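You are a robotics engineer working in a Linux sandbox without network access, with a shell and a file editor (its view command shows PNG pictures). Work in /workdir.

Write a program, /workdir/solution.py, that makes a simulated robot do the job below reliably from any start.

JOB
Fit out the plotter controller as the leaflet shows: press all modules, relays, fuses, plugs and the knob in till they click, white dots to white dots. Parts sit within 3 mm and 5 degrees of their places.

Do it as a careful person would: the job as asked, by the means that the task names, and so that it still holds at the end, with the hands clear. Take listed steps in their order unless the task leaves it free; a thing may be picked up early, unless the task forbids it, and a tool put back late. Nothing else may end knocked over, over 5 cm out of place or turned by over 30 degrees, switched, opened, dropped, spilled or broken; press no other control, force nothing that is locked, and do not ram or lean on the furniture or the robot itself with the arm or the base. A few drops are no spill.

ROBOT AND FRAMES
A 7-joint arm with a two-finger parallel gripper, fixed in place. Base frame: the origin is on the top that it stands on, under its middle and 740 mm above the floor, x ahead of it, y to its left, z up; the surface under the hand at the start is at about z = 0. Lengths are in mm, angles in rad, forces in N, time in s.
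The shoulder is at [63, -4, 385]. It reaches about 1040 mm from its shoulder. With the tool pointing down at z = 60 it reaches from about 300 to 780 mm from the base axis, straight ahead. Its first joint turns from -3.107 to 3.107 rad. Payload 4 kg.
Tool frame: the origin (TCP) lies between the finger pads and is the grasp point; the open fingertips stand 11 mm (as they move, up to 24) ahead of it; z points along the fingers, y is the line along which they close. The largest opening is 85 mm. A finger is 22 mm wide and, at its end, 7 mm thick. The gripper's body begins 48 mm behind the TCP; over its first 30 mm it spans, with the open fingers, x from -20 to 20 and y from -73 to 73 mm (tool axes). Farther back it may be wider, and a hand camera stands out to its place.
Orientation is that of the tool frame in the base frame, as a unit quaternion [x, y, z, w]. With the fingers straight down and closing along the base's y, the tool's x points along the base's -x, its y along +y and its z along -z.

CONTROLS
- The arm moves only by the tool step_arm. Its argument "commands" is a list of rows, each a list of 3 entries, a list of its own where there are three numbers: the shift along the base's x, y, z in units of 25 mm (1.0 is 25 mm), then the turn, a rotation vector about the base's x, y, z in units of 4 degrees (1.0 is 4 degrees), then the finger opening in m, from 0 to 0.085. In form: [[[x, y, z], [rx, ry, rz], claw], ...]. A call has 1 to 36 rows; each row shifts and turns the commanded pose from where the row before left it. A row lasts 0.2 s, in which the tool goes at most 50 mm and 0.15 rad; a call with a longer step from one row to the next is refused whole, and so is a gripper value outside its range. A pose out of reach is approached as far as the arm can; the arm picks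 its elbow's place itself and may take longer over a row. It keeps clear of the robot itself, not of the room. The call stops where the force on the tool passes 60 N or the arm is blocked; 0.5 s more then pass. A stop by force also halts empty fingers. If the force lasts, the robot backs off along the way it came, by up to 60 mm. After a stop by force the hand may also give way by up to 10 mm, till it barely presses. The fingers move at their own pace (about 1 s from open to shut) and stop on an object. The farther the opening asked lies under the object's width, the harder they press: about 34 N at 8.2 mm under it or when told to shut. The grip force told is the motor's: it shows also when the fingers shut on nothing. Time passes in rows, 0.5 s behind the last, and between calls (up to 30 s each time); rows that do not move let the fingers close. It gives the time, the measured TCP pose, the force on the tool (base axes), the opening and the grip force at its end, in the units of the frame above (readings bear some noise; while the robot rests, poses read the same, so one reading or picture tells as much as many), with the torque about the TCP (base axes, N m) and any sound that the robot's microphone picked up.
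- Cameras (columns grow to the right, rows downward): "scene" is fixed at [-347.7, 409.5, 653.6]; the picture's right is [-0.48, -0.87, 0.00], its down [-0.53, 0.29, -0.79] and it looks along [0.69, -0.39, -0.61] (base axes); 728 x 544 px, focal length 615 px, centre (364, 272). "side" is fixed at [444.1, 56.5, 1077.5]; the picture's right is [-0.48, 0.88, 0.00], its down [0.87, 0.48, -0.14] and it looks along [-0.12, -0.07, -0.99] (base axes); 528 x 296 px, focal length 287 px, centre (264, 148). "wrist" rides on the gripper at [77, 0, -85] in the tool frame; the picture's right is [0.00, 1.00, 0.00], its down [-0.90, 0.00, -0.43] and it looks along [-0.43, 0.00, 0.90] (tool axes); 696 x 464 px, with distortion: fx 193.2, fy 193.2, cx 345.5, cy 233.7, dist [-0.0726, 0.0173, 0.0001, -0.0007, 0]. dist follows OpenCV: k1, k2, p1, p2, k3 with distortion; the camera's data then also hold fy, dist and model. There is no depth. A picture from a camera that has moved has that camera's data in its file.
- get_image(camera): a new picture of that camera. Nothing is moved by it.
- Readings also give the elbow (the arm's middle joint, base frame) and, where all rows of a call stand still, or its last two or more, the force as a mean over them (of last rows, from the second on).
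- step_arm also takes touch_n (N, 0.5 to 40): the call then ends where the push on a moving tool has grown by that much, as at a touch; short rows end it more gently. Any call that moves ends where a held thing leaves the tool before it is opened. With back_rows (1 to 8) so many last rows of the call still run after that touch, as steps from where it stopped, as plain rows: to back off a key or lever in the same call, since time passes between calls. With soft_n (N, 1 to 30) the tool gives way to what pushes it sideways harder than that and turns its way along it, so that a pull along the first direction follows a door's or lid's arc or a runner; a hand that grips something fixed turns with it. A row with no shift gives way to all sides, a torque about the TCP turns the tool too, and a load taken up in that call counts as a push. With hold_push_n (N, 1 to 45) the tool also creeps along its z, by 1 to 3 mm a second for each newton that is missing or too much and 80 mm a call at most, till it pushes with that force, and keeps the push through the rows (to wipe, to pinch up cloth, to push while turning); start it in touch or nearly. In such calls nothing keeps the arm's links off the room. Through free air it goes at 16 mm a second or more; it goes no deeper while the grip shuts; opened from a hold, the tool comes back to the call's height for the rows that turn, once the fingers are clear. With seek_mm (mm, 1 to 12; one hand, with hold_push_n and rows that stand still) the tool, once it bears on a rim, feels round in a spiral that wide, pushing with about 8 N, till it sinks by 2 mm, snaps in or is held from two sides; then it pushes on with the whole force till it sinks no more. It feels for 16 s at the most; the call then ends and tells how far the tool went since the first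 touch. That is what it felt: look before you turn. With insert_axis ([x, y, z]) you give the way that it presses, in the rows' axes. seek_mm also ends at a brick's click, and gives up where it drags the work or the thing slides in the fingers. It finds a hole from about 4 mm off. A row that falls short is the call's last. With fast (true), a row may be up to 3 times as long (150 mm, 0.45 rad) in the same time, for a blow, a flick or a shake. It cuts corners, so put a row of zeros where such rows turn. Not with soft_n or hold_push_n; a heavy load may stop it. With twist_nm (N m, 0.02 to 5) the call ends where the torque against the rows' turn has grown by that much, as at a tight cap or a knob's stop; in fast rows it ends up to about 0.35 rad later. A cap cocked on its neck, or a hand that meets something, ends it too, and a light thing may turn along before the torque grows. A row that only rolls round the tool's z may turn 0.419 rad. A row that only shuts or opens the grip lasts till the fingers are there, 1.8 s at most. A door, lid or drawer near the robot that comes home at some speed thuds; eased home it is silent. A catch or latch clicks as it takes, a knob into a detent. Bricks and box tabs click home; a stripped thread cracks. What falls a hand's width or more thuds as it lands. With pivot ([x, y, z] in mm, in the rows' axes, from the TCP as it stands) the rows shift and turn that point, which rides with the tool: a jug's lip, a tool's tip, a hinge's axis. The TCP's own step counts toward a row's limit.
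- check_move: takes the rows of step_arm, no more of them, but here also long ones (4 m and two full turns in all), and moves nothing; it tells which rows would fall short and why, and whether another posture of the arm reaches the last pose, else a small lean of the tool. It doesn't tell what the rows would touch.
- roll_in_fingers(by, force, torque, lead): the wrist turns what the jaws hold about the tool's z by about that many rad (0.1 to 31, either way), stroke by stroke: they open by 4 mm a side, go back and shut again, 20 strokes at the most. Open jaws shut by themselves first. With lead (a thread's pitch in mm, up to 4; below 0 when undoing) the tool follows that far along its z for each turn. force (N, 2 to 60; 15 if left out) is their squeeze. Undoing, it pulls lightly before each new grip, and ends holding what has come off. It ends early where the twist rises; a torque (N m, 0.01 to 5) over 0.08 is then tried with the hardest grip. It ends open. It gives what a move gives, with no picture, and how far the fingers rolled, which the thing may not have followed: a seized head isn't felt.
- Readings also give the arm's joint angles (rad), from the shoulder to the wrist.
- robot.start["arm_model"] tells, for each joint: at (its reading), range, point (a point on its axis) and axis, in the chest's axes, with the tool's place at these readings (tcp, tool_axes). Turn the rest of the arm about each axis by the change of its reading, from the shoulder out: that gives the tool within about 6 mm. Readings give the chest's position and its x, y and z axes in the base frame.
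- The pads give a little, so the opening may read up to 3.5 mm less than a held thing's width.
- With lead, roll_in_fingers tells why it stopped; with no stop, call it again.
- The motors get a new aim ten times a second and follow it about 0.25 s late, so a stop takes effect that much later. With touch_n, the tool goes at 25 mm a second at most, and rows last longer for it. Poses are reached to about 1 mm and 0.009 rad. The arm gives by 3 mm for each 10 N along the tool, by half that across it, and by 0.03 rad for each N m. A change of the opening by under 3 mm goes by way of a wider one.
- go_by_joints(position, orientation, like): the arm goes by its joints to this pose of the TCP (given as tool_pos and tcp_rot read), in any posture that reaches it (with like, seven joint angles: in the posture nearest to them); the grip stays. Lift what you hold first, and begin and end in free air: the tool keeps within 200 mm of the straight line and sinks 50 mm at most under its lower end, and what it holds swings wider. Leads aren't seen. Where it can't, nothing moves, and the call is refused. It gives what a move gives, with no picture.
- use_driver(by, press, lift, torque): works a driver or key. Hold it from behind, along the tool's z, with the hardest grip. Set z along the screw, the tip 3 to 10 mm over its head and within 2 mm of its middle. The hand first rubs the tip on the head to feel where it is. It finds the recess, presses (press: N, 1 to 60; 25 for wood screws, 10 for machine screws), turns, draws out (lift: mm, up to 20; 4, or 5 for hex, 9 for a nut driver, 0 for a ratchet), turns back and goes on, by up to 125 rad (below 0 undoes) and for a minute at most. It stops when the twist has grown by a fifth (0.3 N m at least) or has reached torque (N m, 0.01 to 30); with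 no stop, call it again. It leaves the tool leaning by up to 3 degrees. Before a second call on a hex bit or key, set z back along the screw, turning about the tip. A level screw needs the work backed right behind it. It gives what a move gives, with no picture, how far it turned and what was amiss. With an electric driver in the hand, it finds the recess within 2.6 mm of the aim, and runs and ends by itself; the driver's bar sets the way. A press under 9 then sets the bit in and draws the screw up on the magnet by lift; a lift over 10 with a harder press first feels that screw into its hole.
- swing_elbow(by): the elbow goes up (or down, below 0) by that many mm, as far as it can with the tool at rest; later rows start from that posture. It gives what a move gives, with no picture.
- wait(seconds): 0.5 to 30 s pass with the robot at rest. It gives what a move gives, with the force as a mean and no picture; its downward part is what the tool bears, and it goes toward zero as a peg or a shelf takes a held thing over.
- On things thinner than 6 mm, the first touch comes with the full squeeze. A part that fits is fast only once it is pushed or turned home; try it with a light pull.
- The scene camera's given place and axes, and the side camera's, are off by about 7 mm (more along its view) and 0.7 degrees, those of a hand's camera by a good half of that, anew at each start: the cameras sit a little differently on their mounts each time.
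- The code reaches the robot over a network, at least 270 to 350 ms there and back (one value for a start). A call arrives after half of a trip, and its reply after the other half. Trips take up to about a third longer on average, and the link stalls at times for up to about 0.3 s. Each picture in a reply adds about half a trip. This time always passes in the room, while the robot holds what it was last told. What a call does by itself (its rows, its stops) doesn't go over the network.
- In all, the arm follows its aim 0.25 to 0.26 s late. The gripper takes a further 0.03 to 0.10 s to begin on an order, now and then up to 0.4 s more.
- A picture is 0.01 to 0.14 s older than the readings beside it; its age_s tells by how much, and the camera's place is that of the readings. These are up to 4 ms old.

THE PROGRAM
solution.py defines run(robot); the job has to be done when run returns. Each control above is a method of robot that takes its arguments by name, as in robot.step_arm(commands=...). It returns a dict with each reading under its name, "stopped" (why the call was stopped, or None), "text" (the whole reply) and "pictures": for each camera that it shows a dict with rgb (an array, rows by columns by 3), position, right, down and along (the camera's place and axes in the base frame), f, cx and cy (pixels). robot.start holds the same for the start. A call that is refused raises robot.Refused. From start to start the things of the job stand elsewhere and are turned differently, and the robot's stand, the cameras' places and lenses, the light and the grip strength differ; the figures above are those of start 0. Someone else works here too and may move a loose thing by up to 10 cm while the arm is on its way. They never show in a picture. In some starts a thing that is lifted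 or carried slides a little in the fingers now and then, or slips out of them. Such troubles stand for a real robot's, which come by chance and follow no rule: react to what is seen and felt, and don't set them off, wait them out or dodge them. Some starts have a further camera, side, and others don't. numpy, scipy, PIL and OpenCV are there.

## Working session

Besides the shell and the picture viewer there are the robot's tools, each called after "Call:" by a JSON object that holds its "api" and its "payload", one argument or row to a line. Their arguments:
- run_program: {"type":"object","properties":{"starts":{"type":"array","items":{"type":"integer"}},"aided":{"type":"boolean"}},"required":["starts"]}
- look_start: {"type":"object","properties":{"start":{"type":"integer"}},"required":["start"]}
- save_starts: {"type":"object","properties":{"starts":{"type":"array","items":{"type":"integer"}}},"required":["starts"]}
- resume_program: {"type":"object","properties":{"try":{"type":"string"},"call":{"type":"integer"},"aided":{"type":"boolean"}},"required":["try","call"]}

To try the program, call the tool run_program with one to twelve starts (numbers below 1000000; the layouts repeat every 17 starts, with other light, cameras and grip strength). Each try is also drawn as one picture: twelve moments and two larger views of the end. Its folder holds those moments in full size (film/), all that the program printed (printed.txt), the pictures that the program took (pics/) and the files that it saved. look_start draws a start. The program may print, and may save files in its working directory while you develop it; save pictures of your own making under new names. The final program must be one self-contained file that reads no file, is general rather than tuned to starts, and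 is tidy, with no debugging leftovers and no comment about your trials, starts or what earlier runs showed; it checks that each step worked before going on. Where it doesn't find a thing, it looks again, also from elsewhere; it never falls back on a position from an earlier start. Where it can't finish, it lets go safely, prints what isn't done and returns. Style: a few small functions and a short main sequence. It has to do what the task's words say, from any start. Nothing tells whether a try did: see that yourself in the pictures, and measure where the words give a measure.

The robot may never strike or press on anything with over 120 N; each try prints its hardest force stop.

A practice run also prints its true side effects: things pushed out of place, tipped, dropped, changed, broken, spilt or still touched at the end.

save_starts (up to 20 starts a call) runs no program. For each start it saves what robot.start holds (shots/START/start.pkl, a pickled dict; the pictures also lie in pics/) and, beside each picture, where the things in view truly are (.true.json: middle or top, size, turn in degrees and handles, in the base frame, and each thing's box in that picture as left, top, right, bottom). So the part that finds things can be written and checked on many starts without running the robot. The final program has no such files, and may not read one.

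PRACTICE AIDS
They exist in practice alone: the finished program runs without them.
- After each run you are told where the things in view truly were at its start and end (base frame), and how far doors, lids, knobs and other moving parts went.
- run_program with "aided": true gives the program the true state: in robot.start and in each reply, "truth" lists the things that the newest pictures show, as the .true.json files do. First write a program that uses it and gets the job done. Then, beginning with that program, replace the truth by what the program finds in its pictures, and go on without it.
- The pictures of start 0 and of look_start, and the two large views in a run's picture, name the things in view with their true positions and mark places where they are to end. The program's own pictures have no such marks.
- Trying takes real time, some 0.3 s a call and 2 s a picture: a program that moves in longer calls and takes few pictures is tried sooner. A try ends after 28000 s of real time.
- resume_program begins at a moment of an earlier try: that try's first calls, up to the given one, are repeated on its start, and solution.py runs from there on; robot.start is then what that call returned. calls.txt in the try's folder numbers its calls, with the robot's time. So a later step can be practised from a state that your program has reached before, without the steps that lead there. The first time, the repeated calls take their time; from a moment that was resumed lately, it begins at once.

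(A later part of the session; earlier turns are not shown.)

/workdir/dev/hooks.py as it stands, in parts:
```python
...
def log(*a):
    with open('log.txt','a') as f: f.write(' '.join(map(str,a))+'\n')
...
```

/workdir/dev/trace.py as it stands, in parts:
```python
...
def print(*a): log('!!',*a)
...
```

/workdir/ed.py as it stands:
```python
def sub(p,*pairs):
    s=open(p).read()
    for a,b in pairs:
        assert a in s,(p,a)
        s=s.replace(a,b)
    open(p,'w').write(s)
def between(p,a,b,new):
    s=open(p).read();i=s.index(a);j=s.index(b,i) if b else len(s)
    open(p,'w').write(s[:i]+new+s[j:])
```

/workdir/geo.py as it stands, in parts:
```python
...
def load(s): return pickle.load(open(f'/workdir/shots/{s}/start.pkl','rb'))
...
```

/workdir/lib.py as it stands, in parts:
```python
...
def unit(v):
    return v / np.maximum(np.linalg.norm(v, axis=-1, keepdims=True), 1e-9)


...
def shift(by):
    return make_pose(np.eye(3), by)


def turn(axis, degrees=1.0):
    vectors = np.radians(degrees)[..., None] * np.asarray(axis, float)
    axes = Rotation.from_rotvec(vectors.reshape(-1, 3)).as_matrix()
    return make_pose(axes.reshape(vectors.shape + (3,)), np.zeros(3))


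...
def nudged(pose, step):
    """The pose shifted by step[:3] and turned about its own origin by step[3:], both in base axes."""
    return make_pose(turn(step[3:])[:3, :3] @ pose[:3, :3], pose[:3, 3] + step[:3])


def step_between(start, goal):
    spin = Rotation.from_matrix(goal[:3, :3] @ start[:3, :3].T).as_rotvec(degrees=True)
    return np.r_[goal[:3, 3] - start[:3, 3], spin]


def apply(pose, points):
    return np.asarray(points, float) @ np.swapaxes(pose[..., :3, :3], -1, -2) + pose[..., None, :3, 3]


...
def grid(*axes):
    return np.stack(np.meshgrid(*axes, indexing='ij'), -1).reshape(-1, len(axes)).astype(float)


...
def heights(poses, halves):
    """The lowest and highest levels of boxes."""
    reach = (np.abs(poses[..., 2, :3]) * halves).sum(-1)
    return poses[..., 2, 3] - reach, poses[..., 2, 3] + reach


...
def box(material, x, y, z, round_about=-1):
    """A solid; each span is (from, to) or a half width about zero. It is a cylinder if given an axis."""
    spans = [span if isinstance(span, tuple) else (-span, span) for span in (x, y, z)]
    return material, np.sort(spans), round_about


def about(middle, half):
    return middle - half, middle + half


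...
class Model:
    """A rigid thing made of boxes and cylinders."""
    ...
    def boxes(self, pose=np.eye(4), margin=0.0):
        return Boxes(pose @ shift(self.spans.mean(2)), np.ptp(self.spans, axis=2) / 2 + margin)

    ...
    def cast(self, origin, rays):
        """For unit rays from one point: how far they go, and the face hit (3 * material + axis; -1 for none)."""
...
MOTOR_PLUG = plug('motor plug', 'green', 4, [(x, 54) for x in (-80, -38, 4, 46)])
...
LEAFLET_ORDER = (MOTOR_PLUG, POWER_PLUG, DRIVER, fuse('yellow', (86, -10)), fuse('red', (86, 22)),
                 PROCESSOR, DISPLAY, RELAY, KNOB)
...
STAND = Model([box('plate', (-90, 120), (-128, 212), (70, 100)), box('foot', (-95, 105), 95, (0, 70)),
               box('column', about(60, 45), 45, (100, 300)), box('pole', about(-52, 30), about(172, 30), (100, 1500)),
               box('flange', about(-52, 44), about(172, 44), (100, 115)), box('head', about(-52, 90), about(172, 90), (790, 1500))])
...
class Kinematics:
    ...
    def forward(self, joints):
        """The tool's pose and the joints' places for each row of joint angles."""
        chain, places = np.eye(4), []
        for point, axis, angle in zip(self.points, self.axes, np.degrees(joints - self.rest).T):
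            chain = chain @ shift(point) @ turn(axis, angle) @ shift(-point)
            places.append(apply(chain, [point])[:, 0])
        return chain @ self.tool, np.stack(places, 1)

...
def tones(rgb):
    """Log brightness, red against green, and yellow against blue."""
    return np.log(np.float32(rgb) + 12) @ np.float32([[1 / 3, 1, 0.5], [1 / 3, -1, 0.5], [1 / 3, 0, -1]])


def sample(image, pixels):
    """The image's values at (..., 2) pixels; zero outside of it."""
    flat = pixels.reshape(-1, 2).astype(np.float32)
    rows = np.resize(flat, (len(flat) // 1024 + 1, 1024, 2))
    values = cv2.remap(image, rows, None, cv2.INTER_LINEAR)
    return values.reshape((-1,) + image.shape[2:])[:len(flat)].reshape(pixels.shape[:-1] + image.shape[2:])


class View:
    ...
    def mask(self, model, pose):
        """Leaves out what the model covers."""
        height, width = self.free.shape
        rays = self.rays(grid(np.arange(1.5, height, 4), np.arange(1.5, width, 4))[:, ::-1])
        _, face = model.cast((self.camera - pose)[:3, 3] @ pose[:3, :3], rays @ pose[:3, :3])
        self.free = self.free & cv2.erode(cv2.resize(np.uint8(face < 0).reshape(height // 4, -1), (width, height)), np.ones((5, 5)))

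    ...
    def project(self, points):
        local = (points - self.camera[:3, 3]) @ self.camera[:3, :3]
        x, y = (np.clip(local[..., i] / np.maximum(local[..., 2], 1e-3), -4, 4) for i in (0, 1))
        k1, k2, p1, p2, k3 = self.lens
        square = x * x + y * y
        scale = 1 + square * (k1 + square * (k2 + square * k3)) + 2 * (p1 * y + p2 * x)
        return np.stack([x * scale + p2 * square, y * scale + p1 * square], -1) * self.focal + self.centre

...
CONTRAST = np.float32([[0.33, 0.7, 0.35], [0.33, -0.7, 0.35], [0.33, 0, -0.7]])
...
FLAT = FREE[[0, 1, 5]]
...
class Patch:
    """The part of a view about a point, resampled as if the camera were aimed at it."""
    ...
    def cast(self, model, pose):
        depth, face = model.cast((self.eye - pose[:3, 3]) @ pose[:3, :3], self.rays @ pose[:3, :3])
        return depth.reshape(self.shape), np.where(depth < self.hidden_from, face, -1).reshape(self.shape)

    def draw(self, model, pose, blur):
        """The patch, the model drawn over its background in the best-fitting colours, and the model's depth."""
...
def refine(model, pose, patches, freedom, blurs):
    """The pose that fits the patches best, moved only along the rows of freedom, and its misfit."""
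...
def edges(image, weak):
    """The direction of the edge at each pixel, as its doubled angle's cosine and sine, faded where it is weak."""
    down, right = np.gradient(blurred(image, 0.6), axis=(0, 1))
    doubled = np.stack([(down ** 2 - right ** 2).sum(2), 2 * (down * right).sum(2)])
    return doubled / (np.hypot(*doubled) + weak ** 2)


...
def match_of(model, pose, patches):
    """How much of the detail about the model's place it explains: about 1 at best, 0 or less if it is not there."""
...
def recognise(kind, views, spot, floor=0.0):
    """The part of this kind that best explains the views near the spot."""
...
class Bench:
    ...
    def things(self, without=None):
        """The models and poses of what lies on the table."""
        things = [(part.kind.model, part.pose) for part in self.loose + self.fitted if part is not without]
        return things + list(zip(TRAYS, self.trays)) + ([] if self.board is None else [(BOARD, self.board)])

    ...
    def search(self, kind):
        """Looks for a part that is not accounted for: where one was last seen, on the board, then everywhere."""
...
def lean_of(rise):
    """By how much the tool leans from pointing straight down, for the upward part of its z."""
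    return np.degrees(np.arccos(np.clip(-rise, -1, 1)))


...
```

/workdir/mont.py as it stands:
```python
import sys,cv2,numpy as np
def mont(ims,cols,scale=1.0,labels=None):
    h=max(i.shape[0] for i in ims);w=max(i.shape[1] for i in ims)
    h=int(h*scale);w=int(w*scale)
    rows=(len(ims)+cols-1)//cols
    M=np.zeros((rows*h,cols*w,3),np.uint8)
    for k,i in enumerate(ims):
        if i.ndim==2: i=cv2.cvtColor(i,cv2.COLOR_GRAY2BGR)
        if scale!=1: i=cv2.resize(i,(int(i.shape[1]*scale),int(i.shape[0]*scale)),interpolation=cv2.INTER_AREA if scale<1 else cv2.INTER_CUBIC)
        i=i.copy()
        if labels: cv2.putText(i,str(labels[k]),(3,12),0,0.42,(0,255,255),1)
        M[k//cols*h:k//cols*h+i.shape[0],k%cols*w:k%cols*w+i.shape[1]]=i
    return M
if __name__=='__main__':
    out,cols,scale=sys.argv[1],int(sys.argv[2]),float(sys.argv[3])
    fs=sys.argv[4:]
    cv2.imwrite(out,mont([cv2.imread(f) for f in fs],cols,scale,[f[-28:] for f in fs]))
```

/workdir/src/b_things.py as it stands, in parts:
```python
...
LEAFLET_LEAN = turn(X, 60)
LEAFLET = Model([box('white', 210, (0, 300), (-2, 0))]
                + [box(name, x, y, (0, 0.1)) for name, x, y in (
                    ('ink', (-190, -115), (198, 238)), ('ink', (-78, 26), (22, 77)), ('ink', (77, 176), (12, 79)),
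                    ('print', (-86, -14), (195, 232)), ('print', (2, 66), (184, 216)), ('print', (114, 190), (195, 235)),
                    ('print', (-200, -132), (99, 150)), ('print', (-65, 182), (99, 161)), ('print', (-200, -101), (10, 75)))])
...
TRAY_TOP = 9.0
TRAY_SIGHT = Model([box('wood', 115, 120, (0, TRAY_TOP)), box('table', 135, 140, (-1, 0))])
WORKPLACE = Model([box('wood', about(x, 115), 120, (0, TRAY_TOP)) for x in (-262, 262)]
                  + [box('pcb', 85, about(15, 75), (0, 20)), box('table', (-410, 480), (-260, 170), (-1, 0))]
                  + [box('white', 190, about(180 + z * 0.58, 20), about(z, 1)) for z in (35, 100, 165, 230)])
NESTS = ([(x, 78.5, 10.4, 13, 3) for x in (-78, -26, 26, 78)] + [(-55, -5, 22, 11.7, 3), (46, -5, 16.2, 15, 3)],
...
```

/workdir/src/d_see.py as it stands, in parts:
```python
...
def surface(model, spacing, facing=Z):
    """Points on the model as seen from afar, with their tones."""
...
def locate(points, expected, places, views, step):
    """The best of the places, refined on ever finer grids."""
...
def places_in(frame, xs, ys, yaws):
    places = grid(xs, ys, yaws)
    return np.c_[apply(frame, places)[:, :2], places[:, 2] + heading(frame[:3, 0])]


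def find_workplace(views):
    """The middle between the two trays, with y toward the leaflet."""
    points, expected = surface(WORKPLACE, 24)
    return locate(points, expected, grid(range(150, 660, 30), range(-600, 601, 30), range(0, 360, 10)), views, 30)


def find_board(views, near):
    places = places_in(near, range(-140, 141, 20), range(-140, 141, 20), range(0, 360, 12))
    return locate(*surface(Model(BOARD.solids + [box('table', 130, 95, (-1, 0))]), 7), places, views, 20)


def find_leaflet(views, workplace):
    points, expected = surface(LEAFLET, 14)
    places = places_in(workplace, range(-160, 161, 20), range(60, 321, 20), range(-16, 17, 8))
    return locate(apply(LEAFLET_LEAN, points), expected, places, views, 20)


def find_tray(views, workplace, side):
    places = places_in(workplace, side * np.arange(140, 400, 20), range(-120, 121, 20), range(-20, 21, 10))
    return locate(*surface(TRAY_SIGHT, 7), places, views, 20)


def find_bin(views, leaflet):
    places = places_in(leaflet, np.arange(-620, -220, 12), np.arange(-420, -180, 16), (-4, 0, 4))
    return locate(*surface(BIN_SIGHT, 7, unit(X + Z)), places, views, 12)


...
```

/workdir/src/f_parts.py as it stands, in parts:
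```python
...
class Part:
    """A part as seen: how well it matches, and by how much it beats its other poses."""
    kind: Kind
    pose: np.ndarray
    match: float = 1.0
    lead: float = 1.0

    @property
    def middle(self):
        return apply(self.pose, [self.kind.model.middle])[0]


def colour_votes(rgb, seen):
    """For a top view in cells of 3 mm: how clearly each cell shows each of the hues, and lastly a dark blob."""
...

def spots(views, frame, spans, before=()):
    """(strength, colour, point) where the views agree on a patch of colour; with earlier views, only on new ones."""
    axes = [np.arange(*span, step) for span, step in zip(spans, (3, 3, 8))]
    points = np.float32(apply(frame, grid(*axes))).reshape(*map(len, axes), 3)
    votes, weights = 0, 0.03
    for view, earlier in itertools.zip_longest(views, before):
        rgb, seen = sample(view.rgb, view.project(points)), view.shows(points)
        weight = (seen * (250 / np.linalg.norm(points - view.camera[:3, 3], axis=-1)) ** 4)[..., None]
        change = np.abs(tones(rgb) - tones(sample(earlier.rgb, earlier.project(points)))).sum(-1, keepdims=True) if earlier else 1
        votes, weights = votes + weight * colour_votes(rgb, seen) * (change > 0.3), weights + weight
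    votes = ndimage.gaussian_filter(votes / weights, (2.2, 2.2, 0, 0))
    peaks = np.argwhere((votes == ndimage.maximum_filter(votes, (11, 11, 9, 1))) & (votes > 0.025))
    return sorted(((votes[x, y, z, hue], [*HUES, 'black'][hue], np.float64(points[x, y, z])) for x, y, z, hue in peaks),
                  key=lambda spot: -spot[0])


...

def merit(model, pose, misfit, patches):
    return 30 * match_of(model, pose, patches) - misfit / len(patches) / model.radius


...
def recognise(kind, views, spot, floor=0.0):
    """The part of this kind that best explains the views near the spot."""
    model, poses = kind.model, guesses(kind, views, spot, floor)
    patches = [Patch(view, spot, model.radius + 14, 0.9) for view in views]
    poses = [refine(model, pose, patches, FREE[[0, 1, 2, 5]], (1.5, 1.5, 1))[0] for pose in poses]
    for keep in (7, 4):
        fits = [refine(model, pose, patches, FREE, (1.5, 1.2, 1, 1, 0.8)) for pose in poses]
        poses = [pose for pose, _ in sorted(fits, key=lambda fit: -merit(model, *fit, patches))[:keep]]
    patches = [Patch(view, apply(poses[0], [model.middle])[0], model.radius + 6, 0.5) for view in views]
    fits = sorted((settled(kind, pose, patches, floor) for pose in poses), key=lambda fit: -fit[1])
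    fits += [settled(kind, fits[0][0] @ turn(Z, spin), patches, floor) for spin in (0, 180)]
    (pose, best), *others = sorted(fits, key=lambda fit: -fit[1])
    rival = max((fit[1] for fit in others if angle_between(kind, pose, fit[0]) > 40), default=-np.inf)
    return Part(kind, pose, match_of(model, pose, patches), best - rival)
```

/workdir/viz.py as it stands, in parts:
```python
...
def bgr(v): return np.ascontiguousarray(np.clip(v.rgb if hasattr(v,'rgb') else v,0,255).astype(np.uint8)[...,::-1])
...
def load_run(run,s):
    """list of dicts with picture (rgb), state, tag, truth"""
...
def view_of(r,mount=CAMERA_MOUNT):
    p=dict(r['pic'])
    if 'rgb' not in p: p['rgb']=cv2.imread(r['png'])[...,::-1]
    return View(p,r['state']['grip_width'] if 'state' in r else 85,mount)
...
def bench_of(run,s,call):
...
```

View /workdir/tmp/a.png

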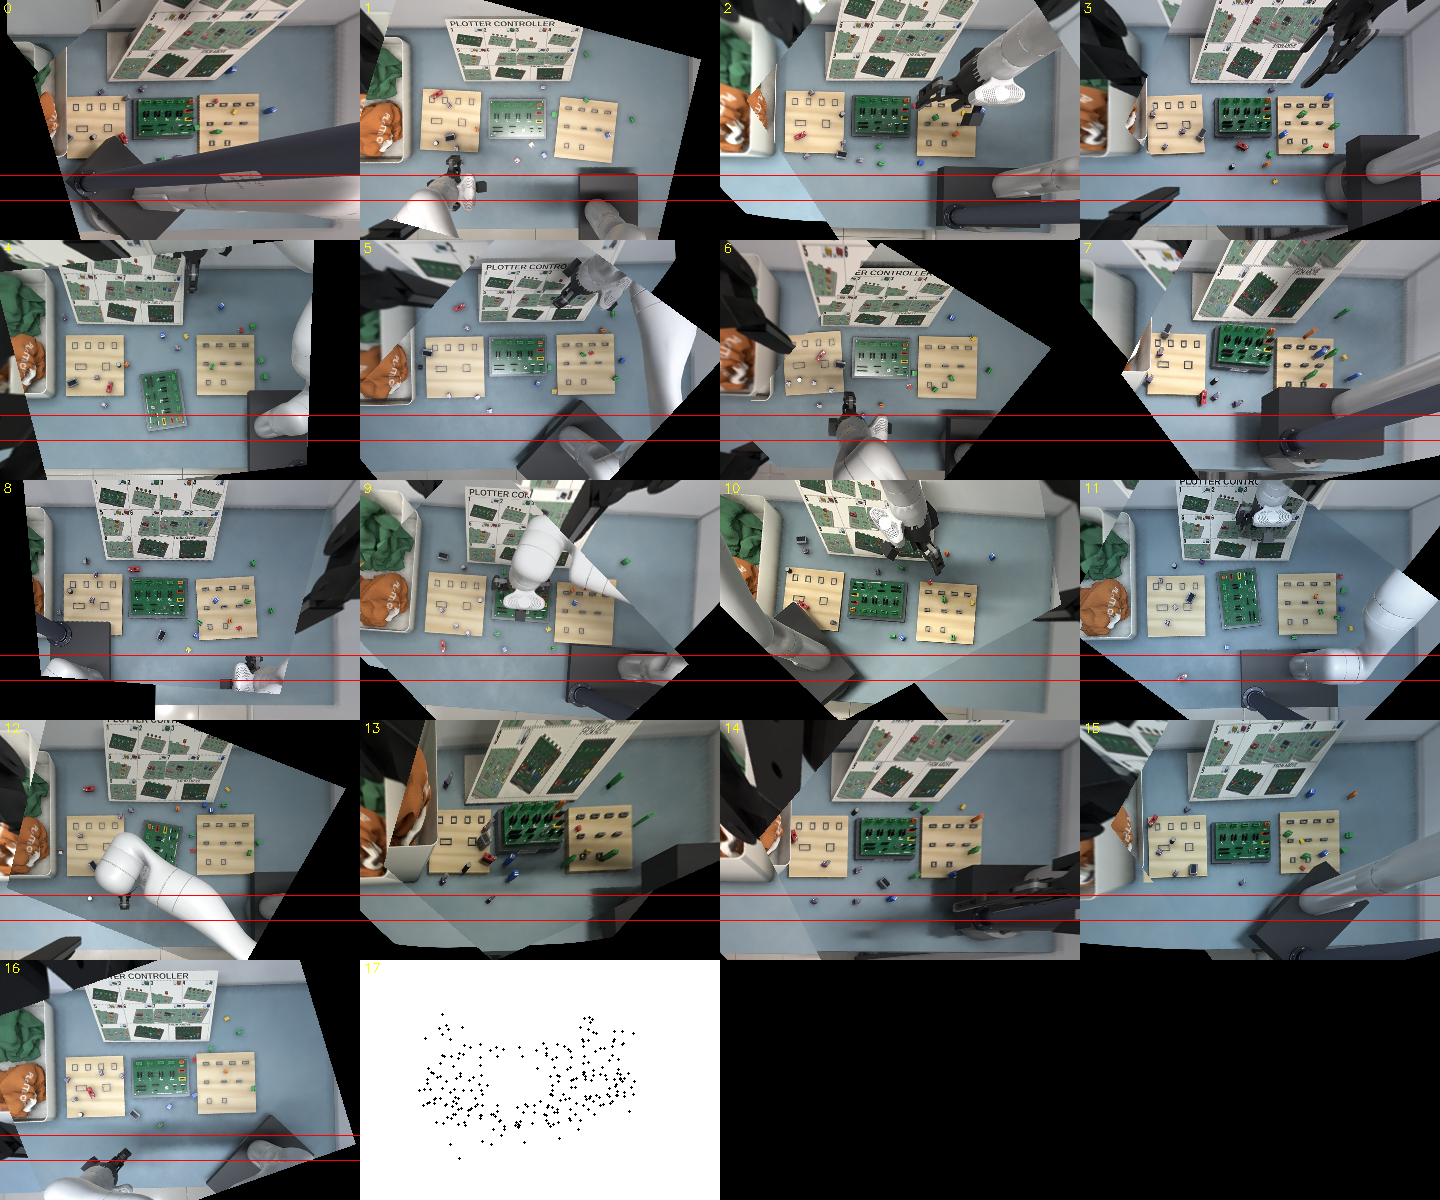

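```bash
cd /workdir; export OMP_NUM_THREADS=1 OPENBLAS_NUM_THREADS=1; cat > t5.py <<'E'
from viz import *
ims=[]
for s in (4,3):
    R=load_run(14,s);b=bench_of(14,s,250)
    A=[r for r in R if r['tag']=='explore'][-5:];B=[r for r in R if r['tag']=='boardsearch'][:5]
    P=apply(b.board,grid(np.arange(100,-100,-1),np.arange(-135,135,1),[26])[:,[1,0,2]]).reshape(200,270,3)
    for a,c in list(zip(A,B))[:5:4]:
        a,c=view_of(a,b.arm.mount),view_of(c,b.arm.mount);print(step_between(a.camera,c.camera))
        x,y=(sample(v.rgb,v.project(P)) for v in(a,c));ims+=[bgr(x),bgr(y),np.uint8(np.clip(np.abs(tones(x)-tones(y)).sum(2)*400,0,255))]
R=load_run(14,6)
for r in [r for r in R if r['tag']=='pick motor plug'][4:7]:
    b=bench_of(14,6,r['call']);v=view_of(r,b.arm.mount);p=[p for p in b.loose if p.kind is MOTOR_PLUG][-1];v.things+=b.things(p);m=p.kind.model
    pt=[Patch(v,p.middle,m.radius+8,.5)];q=refine(m,p.pose,pt,FLAT[:2],(1.5,1,1,.7,.7,.5))[0];print(match_of(m,p.pose,pt),match_of(m,q,pt),step_between(p.pose,q))
    se,dr,_=pt[0].draw(m,q,.3);ims+=[cv2.resize(bgr(i),(200,200)) for i in(se,dr)]
cv2.imwrite('tmp/a.png',mont(ims,6,.85))
E
python3 t5.py; grep -v '^    #' runs/014_start3/log.txt | grep -A14 -m1 boardsearch | cut -c1-170
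```

```text
[-0.1   0.32  0.88 -0.14 -0.16 -0.18]
[ 0.59  0.2   0.11 -0.02  0.19  0.06]
[ 0.11  0.    0.22 -0.13 -0.03  0.07]
[-0.19 -0.5   1.03  0.01 -0.3  -0.04]
0.6052164116611312 0.6535776829161888 [-3.23 -0.18  0.    0.    0.    0.  ]
0.6028814821322873 0.6981123984376705 [-3.11 -0.06  0.    0.    0.    0.  ]
0.6262153179708408 0.6978856830115002 [-3.14 -0.1   0.    0.    0.    0.  ]
>> boardsearch
>> inspect purple [ 425. -327.   36.]
  rec 3 driver [ 426.4 -325.9   30. ] yaw 96.9 up [ 0.    0.99 -0.1 ] m 0.42 lead 0.2 6.1 TRUE purple driver module [426.0, -326.0, 30.0] -84.0 96
  rec 3 driver [ 424.3 -325.4   30.2] yaw 68.5 up [ 0.96  0.18 -0.2 ] m 0.25 lead 3.0 6.6 TRUE purple driver module [426.0, -326.0, 30.0] -84.0 96
  rec 4 driver [ 426.5 -325.7   30.3] yaw -83.4 up [-0.01 -0.99 -0.1 ] m 0.54 lead 3.2 8.9 TRUE purple driver module [426.0, -326.0, 30.0] -84.0 96
  rec 5 driver [ 426.5 -325.9   30.4] yaw -83.7 up [ 0.   -0.99 -0.1 ] m 0.47 lead 1.1 10.0 TRUE purple driver module [426.0, -326.0, 30.0] -84.0 96
>> survey
== driver [ 702.6 -219.    19.9] yaw 93.2 up [ 0. -0.  1.] m 0.76 lead 12.4
  grasp True 3 ('12.0', array([ 0.,  0., -1.]), array([ 0.  ,  2.5 , 11.85])) 0.2
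>> pick driver
  held [ 1.86 -0.   25.19]
>> press driver
  marks 20 [ 0.06 -0.34  0.05]
++ fitted driver
>> survey
```

View /workdir/tmp/a.png

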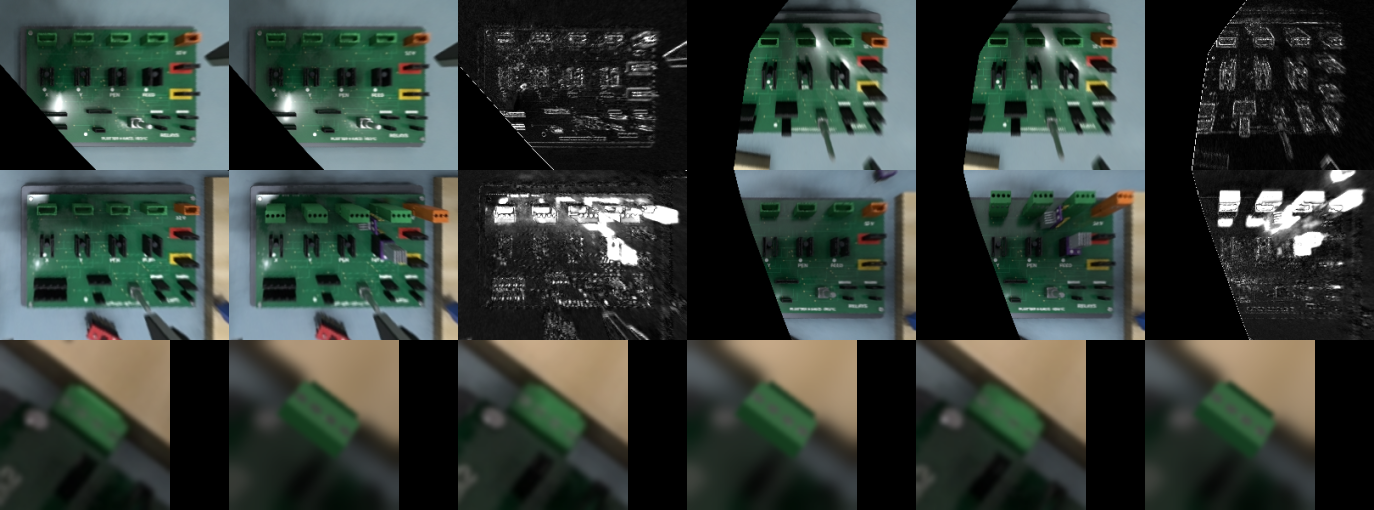

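```bash
cd /workdir; export OMP_NUM_THREADS=1 OPENBLAS_NUM_THREADS=1; cat > t6.py <<'E'
from viz import *
import re,itertools as it
def outline(model,pose,patches):
    a=b=0
    for p in patches:
        own=edges((p.cast(model,pose)[1]>=0)[...,None],0.1)*p.free
        a+=(own*edges(p.rgb@CONTRAST,2)).sum();b+=np.hypot(*own).sum()
    return a/(b+1)
for s in map(int,sys.argv[1:]):
    R=load_run(14,s);b=bench_of(14,s,260);b.loose=[];b.fitted=[];seen=[];n=0
    for tag,g in it.groupby(R,lambda r:r['tag']):
        g=list(g)
        if not tag.startswith('inspect'): continue
        col=tag.split()[1];spot=np.array(re.findall(r'-?\d+',tag),float)
        if any(np.linalg.norm(spot-q)<10 for q in seen) or g[0]['call']>260 and col!='black': continue
        n+=1
        if col!='black' and n%3: continue
        seen.append(spot);V=[view_of(r,b.arm.mount) for r in g[:3]]
        for v in V: v.rgb*=b.arm.gains;v.things+=b.things();v.mask(STAND,np.eye(4))
        T=[t for r in g for t in r['truth'] if np.linalg.norm(t['centre']-spot)<20]
        o=[]
        for k in LEAFLET_ORDER:
            if k.colour==col:
                p=recognise(k,V,spot);pt=[Patch(v,p.middle,k.model.radius+6,.7) for v in V];bx=k.model.boxes(p.pose)
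                o.append(f'{k.name[:7]} m{p.match:.2f} l{p.lead:.0f} o{outline(k.model,p.pose,pt):.2f} z{heights(bx.poses,bx.halves)[0].min():.0f}')
        print(s,T[0]['name'].split()[1] if T else '-',*o,sep=' | ',flush=True)
E
(timeout 570 python3 t6.py 6 3 > tmp/o1 & timeout 570 python3 t6.py 9 10 > tmp/o2; wait; cat tmp/o1 tmp/o2)
```

```text
6 | motor | motor p m0.79 l8 o0.73 z9
6 | driver | driver m0.63 l10 o0.56 z9
6 | driver | driver m0.82 l12 o0.55 z9
6 | blade | red fus m0.75 l5 o0.61 z0 | process m0.21 l3 o0.06 z-15
6 | display | display m0.73 l13 o0.64 z9 | knob m0.75 l2 o0.22 z4
6 | - | display m0.37 l2 o-0.02 z0 | knob m0.60 l6 o-0.03 z6
6 | - | motor p m0.75 l0 o0.73 z0
6 | - | display m0.47 l4 o0.06 z-0 | knob m0.41 l9 o0.34 z-6
6 | - | display m0.69 l2 o0.35 z0 | knob m0.33 l1 o0.20 z0
6 | - | display m0.29 l2 o0.07 z-9 | knob m0.87 l37 o0.85 z9
3 | motor | motor p m0.84 l7 o0.75 z9
3 | driver | driver m0.78 l17 o0.57 z9
3 | driver | driver m0.74 l13 o0.53 z9
3 | blade | red fus m0.76 l11 o0.69 z9 | process m0.40 l2 o0.18 z-19
3 | display | display m0.89 l16 o0.66 z9 | knob m0.73 l3 o0.34 z9
3 | - | display m0.45 l4 o0.07 z-15 | knob m0.89 l58 o0.77 z0
9 | motor | motor p m0.84 l17 o0.78 z0
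9 | driver | driver m0.71 l11 o0.53 z9
9 | driver | driver m0.72 l13 o0.53 z9
9 | blade | red fus m0.74 l7 o0.70 z9 | process m0.07 l1 o0.06 z0
9 | - | display m0.28 l2 o0.10 z17 | knob m-1.07 l39 o0.01 z-1
9 | - | display m0.26 l4 o0.06 z-17 | knob m0.88 l31 o0.82 z9
9 | - | display m0.62 l1 o0.09 z-4 | knob m0.50 l17 o0.08 z-21
9 | - | display m0.43 l2 o0.12 z0 | knob m0.23 l17 o0.01 z4
10 | motor | motor p m0.87 l10 o0.75 z9
10 | driver | driver m0.71 l13 o0.44 z0
10 | driver | driver m0.65 l7 o0.45 z0
10 | blade | red fus m0.80 l11 o0.69 z9 | process m0.31 l6 o-0.01 z-17
10 | display | display m0.68 l9 o0.41 z0 | knob m0.67 l2 o0.30 z0
10 | - | display m0.66 l0 o0.05 z-23 | knob m0.00 l15 o0.07 z-4
10 | - | display m0.49 l3 o0.06 z0 | knob m0.57 l1 o0.09 z0
10 | - | display m0.41 l3 o0.02 z0 | knob m0.85 l34 o0.80 z9
```

```bash
cd /workdir; export OMP_NUM_THREADS=1 OPENBLAS_NUM_THREADS=1; cp -r src tmp/src_014; cat ed.py
cat > e.py <<'E'
from ed import *
between('src/b_things.py','WORKPLACE = ','NESTS =','''WORKPLACE = Model([box('wood', about(x, 115), 120, (0, TRAY_TOP)) for x in (-262, 262)]
                  + [box('pcb', 60, 70, (0, 20)), box('table', (-410, 480), (-240, 170), (-1, 0))])
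''')
between('src/d_see.py','def find_workplace','def find_board','''def find_workplace(views):
    """The middle between the two trays, with y away from the robot and toward the leaflet."""
    (flat, flat_tones), (page, page_tones) = surface(WORKPLACE, 24), surface(LEAFLET, 24)
    places = np.concatenate([places_in(turn(Z, yaw), range(-630, 631, 30), range(120, 511, 30), [0]) for yaw in range(0, 360, 6)])
    return locate(np.r_[flat, apply(shift(175 * Y) @ LEAFLET_LEAN, page)], np.r_[flat_tones, page_tones], places, views, 30)


''')
between('src/d_see.py','def find_tray','def find_bin','''def find_tray(views, near):
    places = places_in(near, range(-120, 121, 20), range(-120, 121, 20), range(-30, 31, 10))
    return locate(*surface(TRAY_SIGHT, 7), places, views, 20)


''')
sub('src/d_see.py',("range(-140, 141, 20), range(-140, 141, 20), range(0, 360, 12)","range(-160, 161, 20), range(-220, 141, 20), range(0, 360, 12)"),
 ("range(-160, 161, 20), range(60, 321, 20)","range(-220, 221, 20), range(60, 321, 20)"))
sub('src/f_parts.py',('''    lead: float = 1.0
''','''    lead: float = 9.0

    @property
    def sure(self):
        return self.match > 0.56 and self.lead > 3
'''),
('''        change = np.abs(tones(rgb) - tones(sample(earlier.rgb, earlier.project(points)))).sum(-1, keepdims=True) if earlier else 1
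        votes, weights = votes + weight * colour_votes(rgb, seen) * (change > 0.3), weights + weight
''','''        new = differs(rgb, earlier, points)[..., None] if earlier else True
        votes, weights = votes + weight * colour_votes(rgb, seen) * new, weights + weight
'''),
('''def spots(''','''def differs(rgb, earlier, points):
    """Whether the colours at the points are unlike all that an earlier view showed thereabouts."""
    low, high = (sample(bound(tones(earlier.rgb), np.ones((3, 3))), earlier.project(points)) for bound in (cv2.erode, cv2.dilate))
    return np.abs(tones(rgb) - np.clip(tones(rgb), low, high)).sum(-1) > 0.25


def spots('''),
('''def merit(''','''def outline_match(model, pose, patches):
    """The share of the model's outline along which the patches have an edge."""
    outlines = [edges(patch.cast(model, pose)[1][..., None] >= 0, 0.1) * patch.free for patch in patches]
    shared = sum((outline * edges(patch.rgb @ CONTRAST, 3 * patch.spacing)).sum() for outline, patch in zip(outlines, patches))
    return shared / (1 + sum(np.hypot(*outline).sum() for outline in outlines))


def merit('''),
("match_of(model, pose, patches), best - rival)","min(match_of(model, pose, patches), 1.5 * outline_match(model, pose, patches)), best - rival)"))
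E
python3 e.py
```

```text
def sub(p,*pairs):
    s=open(p).read()
    for a,b in pairs:
        assert a in s,(p,a)
        s=s.replace(a,b)
    open(p,'w').write(s)
def between(p,a,b,new):
    s=open(p).read();i=s.index(a);j=s.index(b,i) if b else len(s)
    open(p,'w').write(s[:i]+new+s[j:])
```

```bash
cd /workdir; export OMP_NUM_THREADS=1 OPENBLAS_NUM_THREADS=1; cat > t5.py <<'E'
from viz import *
import re
K=Kinematics(pickle.load(open('shots/3/start.pkl','rb')))
for f in glob.glob('runs/014_*/log.txt'):
    q=None
    for l in open(f):
        m=re.search(r' q \[(.*?)\]',l) or re.search(r"'like': array\(\[(.*?)\]",l)
        if not m: continue
        n=np.array(m[1].replace(',',' ').split(),float);ok='REFUSED' not in l
        nim=np.hypot(np.sin(n[5]),.5*np.cos(n[4]))
        if q is not None and (nim<.3 or not ok):
            P=K.forward(np.linspace(q,n,21))[0];w=P[:,:3,3];d=unit(w[-1]-w[0]);off=np.linalg.norm(np.cross(w-w[0],d),axis=1).max()
            print(f[9:16],ok,round(nim,2),'off',round(off),'sink',round(w[[0,-1],2].min()-w[:,2].min()),'lean',lean_of(P[[0,10,20],2,2]).round(),'dq',(n-q).round(1),l.split()[-1] if ok else '')
        if ok: q=n
E
python3 t5.py
```

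```text
start6/ True 0.11 off 65 sink 0 lean [20. 27. 25.] dq [-0.1 -0.   0.   0.2  1.1  0.8  1. ] 0.0
start6/ True 0.06 off 13 sink 2 lean [35. 17.  5.] dq [-0.5 -0.1  0.  -0.   0.3 -0.6 -1.4] 0.1
start6/ True 0.22 off 31 sink 8 lean [35. 23. 22.] dq [ 0.2 -0.1 -0.  -0.1 -0.6  0.8 -1.1] 0.1
start6/ True 0.18 off 109 sink 0 lean [42. 79. 87.] dq [ 0.1  0.   0.1  0.  -1.2  1.2 -1.2] 0.0
start6/ True 0.21 off 76 sink 0 lean [35. 60. 70.] dq [-0.1  0.1  0.  -0.1  0.9 -1.3  0.2] 0.0
start6/ True 0.21 off 130 sink 0 lean [35. 68. 80.] dq [-0.   0.  -0.  -0.  -1.3  1.4 -0.7] 0.0
start6/ True 0.18 off 39 sink 0 lean [35. 48. 57.] dq [-0.2 -0.1  0.   0.1  0.8 -1.1  0.3] 0.1
start6/ True 0.25 off 24 sink 0 lean [35. 53. 59.] dq [ 0.3  0.   0.  -0.1 -0.9  1.1 -0.3] 0.0
start6/ True 0.2 off 123 sink 0 lean [35. 64. 72.] dq [-0.1 -0.   0.   0.   1.3  1.6  1.1] 0.2
start6/ True 0.25 off 100 sink 0 lean [35. 59. 68.] dq [ 0.1 -0.1 -0.   0.2 -1.2  1.3  0.2] 0.0
start3/ True 0.15 off 43 sink 0 lean [20. 16. 16.] dq [-1.   0.1 -0.  -0.1  1.3  0.7  1.4] 0.1
start3/ True 0.13 off 9 sink 0 lean [23. 32. 41.] dq [ 0.   0.2 -0.1 -0.4 -0.4 -0.5 -0.3] 0.0
start3/ True 0.13 off 49 sink 0 lean [35. 59. 70.] dq [-0.1 -0.   0.   0.1  0.9  1.  -0.2] 0.0
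start3/ True 0.12 off 49 sink 0 lean [35. 50. 56.] dq [-0.1 -0.1  0.   0.1  0.8 -1.   0.2] 0.1
start3/ True 0.05 off 58 sink 0 lean [35. 28. 32.] dq [ 0.2  0.2 -0.  -0.2 -1.1  1.1 -1.1] 0.0
start3/ True 0.06 off 55 sink 0 lean [35. 56. 66.] dq [ 0.2 -0.  -0.1  0.  -0.8 -1.2 -0.1] 0.1
start3/ True 0.1 off 17 sink 0 lean [ 7. 24. 29.] dq [-0.1  0.1  0.1 -0.1  1.2 -0.5  0.6] 0.1
start3/ False 0.15 off 39 sink 0 lean [ 1. 28. 39.] dq [ 0.2 -0.2 -0.1  0.  -1.4  0.7  0.3] 
start3/ False 0.13 off 39 sink 0 lean [ 1. 27. 37.] dq [ 0.2 -0.2 -0.1  0.1 -1.4  0.7  0.3] 
start3/ False 0.14 off 53 sink 2 lean [ 1. 29. 39.] dq [-0.1  0.1 -0.3  0.  -1.4  0.7  0.3] 
start3/ False 0.21 off 15 sink 1 lean [ 1. 29. 41.] dq [ 0.2  0.  -0.2  0.  -1.3  0.6 -1.3] 
start3/ False 0.21 off 15 sink 1 lean [ 1. 29. 41.] dq [ 0.2  0.  -0.2  0.  -1.3  0.6 -1.1] 
start3/ False 0.21 off 15 sink 1 lean [ 1. 29. 41.] dq [ 0.2  0.  -0.2  0.  -1.3  0.6 -0.3] 
start3/ False 0.21 off 15 sink 1 lean [ 1. 29. 41.] dq [ 0.2  0.  -0.2  0.  -1.3  0.6 -0.5] 
start3/ False 0.49 off 37 sink 0 lean [43. 35. 22.] dq [-0.  -0.2 -0.   0.7 -1.  -0.7  0.3] 
start3/ False 0.57 off 44 sink 0 lean [43. 38. 23.] dq [ 0.  -0.2 -0.   0.5 -1.1 -0.7  0.4] 
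start3/ False 0.5 off 70 sink 0 lean [43. 34. 23.] dq [ 0.6 -0.2 -0.   0.6 -1.  -0.7  0.2] 
start9/ True 0.17 off 15 sink 0 lean [20. 25. 27.] dq [-0.3  0.1 -0.   0.1  0.7 -0.7  0.7] 0.0
start9/ True 0.04 off 18 sink 0 lean [35. 42. 45.] dq [ 0.2 -0.1 -0.   0.1 -0.6 -0.7 -0.2] 0.1
start9/ True 0.28 off 36 sink 0 lean [35. 50. 56.] dq [-0.2  0.1  0.  -0.2  0.8  0.9  0.1] 0.0
start9/ True 0.07 off 41 sink 0 lean [35. 52. 60.] dq [ 0.2 -0.  -0.   0.  -0.8 -1.  -0.1] 0.0
start9/ True 0.09 off 47 sink 0 lean [35. 43. 49.] dq [-0.2 -0.   0.  -0.   0.8  1.   0.5] 0.1
start9/ True 0.12 off 70 sink 2 lean [35. 41. 47.] dq [ 0.1 -0.1 -0.2  0.1 -0.9  1.3 -0.9] 0.1
start9/ True 0.2 off 38 sink 0 lean [35. 56. 63.] dq [-0.1 -0.   0.1 -0.2  0.9 -0.7 -0.5] 0.0
start9/ True 0.19 off 54 sink 0 lean [35. 62. 72.] dq [ 0.1  0.1 -0.1 -0.1 -0.9  1.   0.2] 0.1
start9/ True 0.24 off 48 sink 0 lean [35. 59. 70.] dq [-0.1 -0.1  0.1  0.2  0.9 -1.  -0.2] 0.0
start9/ True 0.22 off 70 sink 0 lean [35. 59. 60.] dq [ 0.1 -0.2 -0.   0.2 -1.2  0.9 -0.7] 0.0
start10 True 0.16 off 64 sink 9 lean [35. 37. 47.] dq [ 0.1  0.2  0.  -0.2 -0.9  1.1 -0.8] 0.0
start10 True 0.09 off 32 sink 0 lean [35. 51. 57.] dq [ 0.2  0.2  0.  -0.3 -0.8 -0.8  0.1] 0.1
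start4/ True 0.22 off 97 sink 0 lean [35. 31. 23.] dq [ 0.6 -0.2  0.   0.3  0.7  0.7  0.9] 0.0
start4/ True 0.21 off 9 sink 0 lean [20. 10.  8.] dq [-0.3  0.2  0.2 -0.   0.8  0.7  0.1] 0.1
start4/ True 0.11 off 36 sink 4 lean [35. 25. 25.] dq [-0.2 -0.1  0.   0.   0.7  0.8  1. ] 0.1
start4/ True 0.2 off 36 sink 0 lean [20. 21. 16.] dq [0.1 0.1 0.  0.  0.9 0.5 0.8] 0.1
start4/ False 1.1 off 2 sink 0 lean [35. 35. 35.] dq [-0.2 -0.1  0.  -0.1  0.   0.2 -0.1] 
start4/ True 0.3 off 24 sink 0 lean [35. 47. 52.] dq [-0.1  0.1  0.  -0.3  0.7 -0.8  0.1] 0.0
start4/ True 0.08 off 43 sink 0 lean [35. 54. 62.] dq [ 0.2 -0.   0.   0.1 -0.9  1.   0. ] 0.2
start4/ False 0.29 off 62 sink 0 lean [91. 67. 46.] dq [ 0.5  0.6  0.1  0.2  0.  -0.8  0.2] 
start4/ True 0.29 off 15 sink 3 lean [35. 23. 19.] dq [ 0.1  0.   0.  -0.3 -0.3 -0.3 -0.4] 0.0
start4/ True 0.14 off 10 sink 0 lean [19. 23. 29.] dq [ 0.1  0.  -0.  -0.3 -0.3 -0.3 -0.3] 0.1
start4/ True 0.3 off 48 sink 0 lean [20. 21. 21.] dq [0.1 0.  0.  0.  0.9 0.6 0.9] 0.0
start11 True 0.12 off 43 sink 0 lean [20. 28. 27.] dq [-0.5 -0.1  0.   0.2  1.   0.8  0.7] 0.1
start11 True 0.08 off 23 sink 0 lean [35. 23. 12.] dq [-0.2 -0.  -0.2  0.  -0.8 -0.4 -0.6] 0.0
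```

```bash
cd /workdir; export OMP_NUM_THREADS=1 OPENBLAS_NUM_THREADS=1; cat > t5.py <<'E'
from viz import *
import re
K=Kinematics(pickle.load(open('shots/3/start.pkl','rb')));O=[]
for f in glob.glob('runs/01[34]_*/log.txt'):
    q=None;held=False
    for l in open(f):
        g=re.search(r' w ([\d.]+) ([\d.]+)',l)
        if g: held=float(g[2])>10
        m=re.search(r' q \[(.*?)\]',l) or re.search(r"'like': array\(\[(.*?)\]",l)
        if not m: continue
        n=np.array(m[1].replace(',',' ').split(),float);ok='REFUSED' not in l
        if q is not None and held:
            P=K.forward(np.linspace(q,n,21))[0];st=step_between(P[0],P[-1]);up=P[:,:3,:3]@P[0,2,:3]
            dev=max(np.linalg.norm(step_between(nudged(P[0],st*i/20),P[i])[3:]) for i in range(21));tilt=np.degrees(np.arccos(up[:,2].clip(-1,1)))
            O.append((round(tilt.max()),round(tilt[-1]),round(dev),ok,f[9:16],l.split()[0],n[4]))
        if ok: q=n
print(len(O))
for o in sorted(O)[::-1]:
    if o[0]>14 or not o[3]: print(*o)
E
python3 t5.py
```

```text
158
71 71 4 True start4/ #1085 -1.84
60 60 9 True start7/ #124 1.06
56 56 9 True start3/ #631 -0.92
56 56 5 True start6/ #696 -0.73
56 56 5 True start10 #460 0.86
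54 54 3 True start3/ #633 -0.32
53 53 7 False start4/ #1083 -1.64
50 50 2 True start10 #500 0.84
49 49 7 True start3/ #255 -0.83
49 49 6 True start4/ #1084 -1.76
49 49 5 True start6/ #546 -0.49
48 48 4 True start3/ #696 -0.88
47 47 7 True start3/ #256 -1.78
46 46 4 True start3/ #697 -1.78
45 45 13 True start6/ #339 1.38
45 45 10 True start6/ #338 0.37
42 42 12 False start3/ #337 1.38
42 42 11 False start3/ #338 1.38
42 42 9 False start3/ #340 1.38
42 42 9 False start3/ #339 1.38
42 42 6 True start6/ #547 -1.53
41 41 3 True start10 #501 0.1
40 40 1 True start4/ #1081 -1.68
39 39 10 False start3/ #335 1.37
39 39 9 False start3/ #332 1.34
39 39 4 True start4/ #507 -0.5
39 39 4 True start4/ #506 -0.43
39 39 0 True start4/ #1082 -1.68
38 38 6 True start4/ #508 0.06
37 37 9 False start3/ #333 1.34
35 35 4 True start6/ #697 -0.19
33 33 5 True start10 #461 0.08
31 31 9 True start7/ #125 -0.1
28 28 8 True start3/ #473 -1.16
28 28 7 False start3/ #477 -2.11
28 28 7 False start3/ #474 -2.13
28 28 3 True start3/ #478 -0.7
27 27 8 False start3/ #475 -2.29
```

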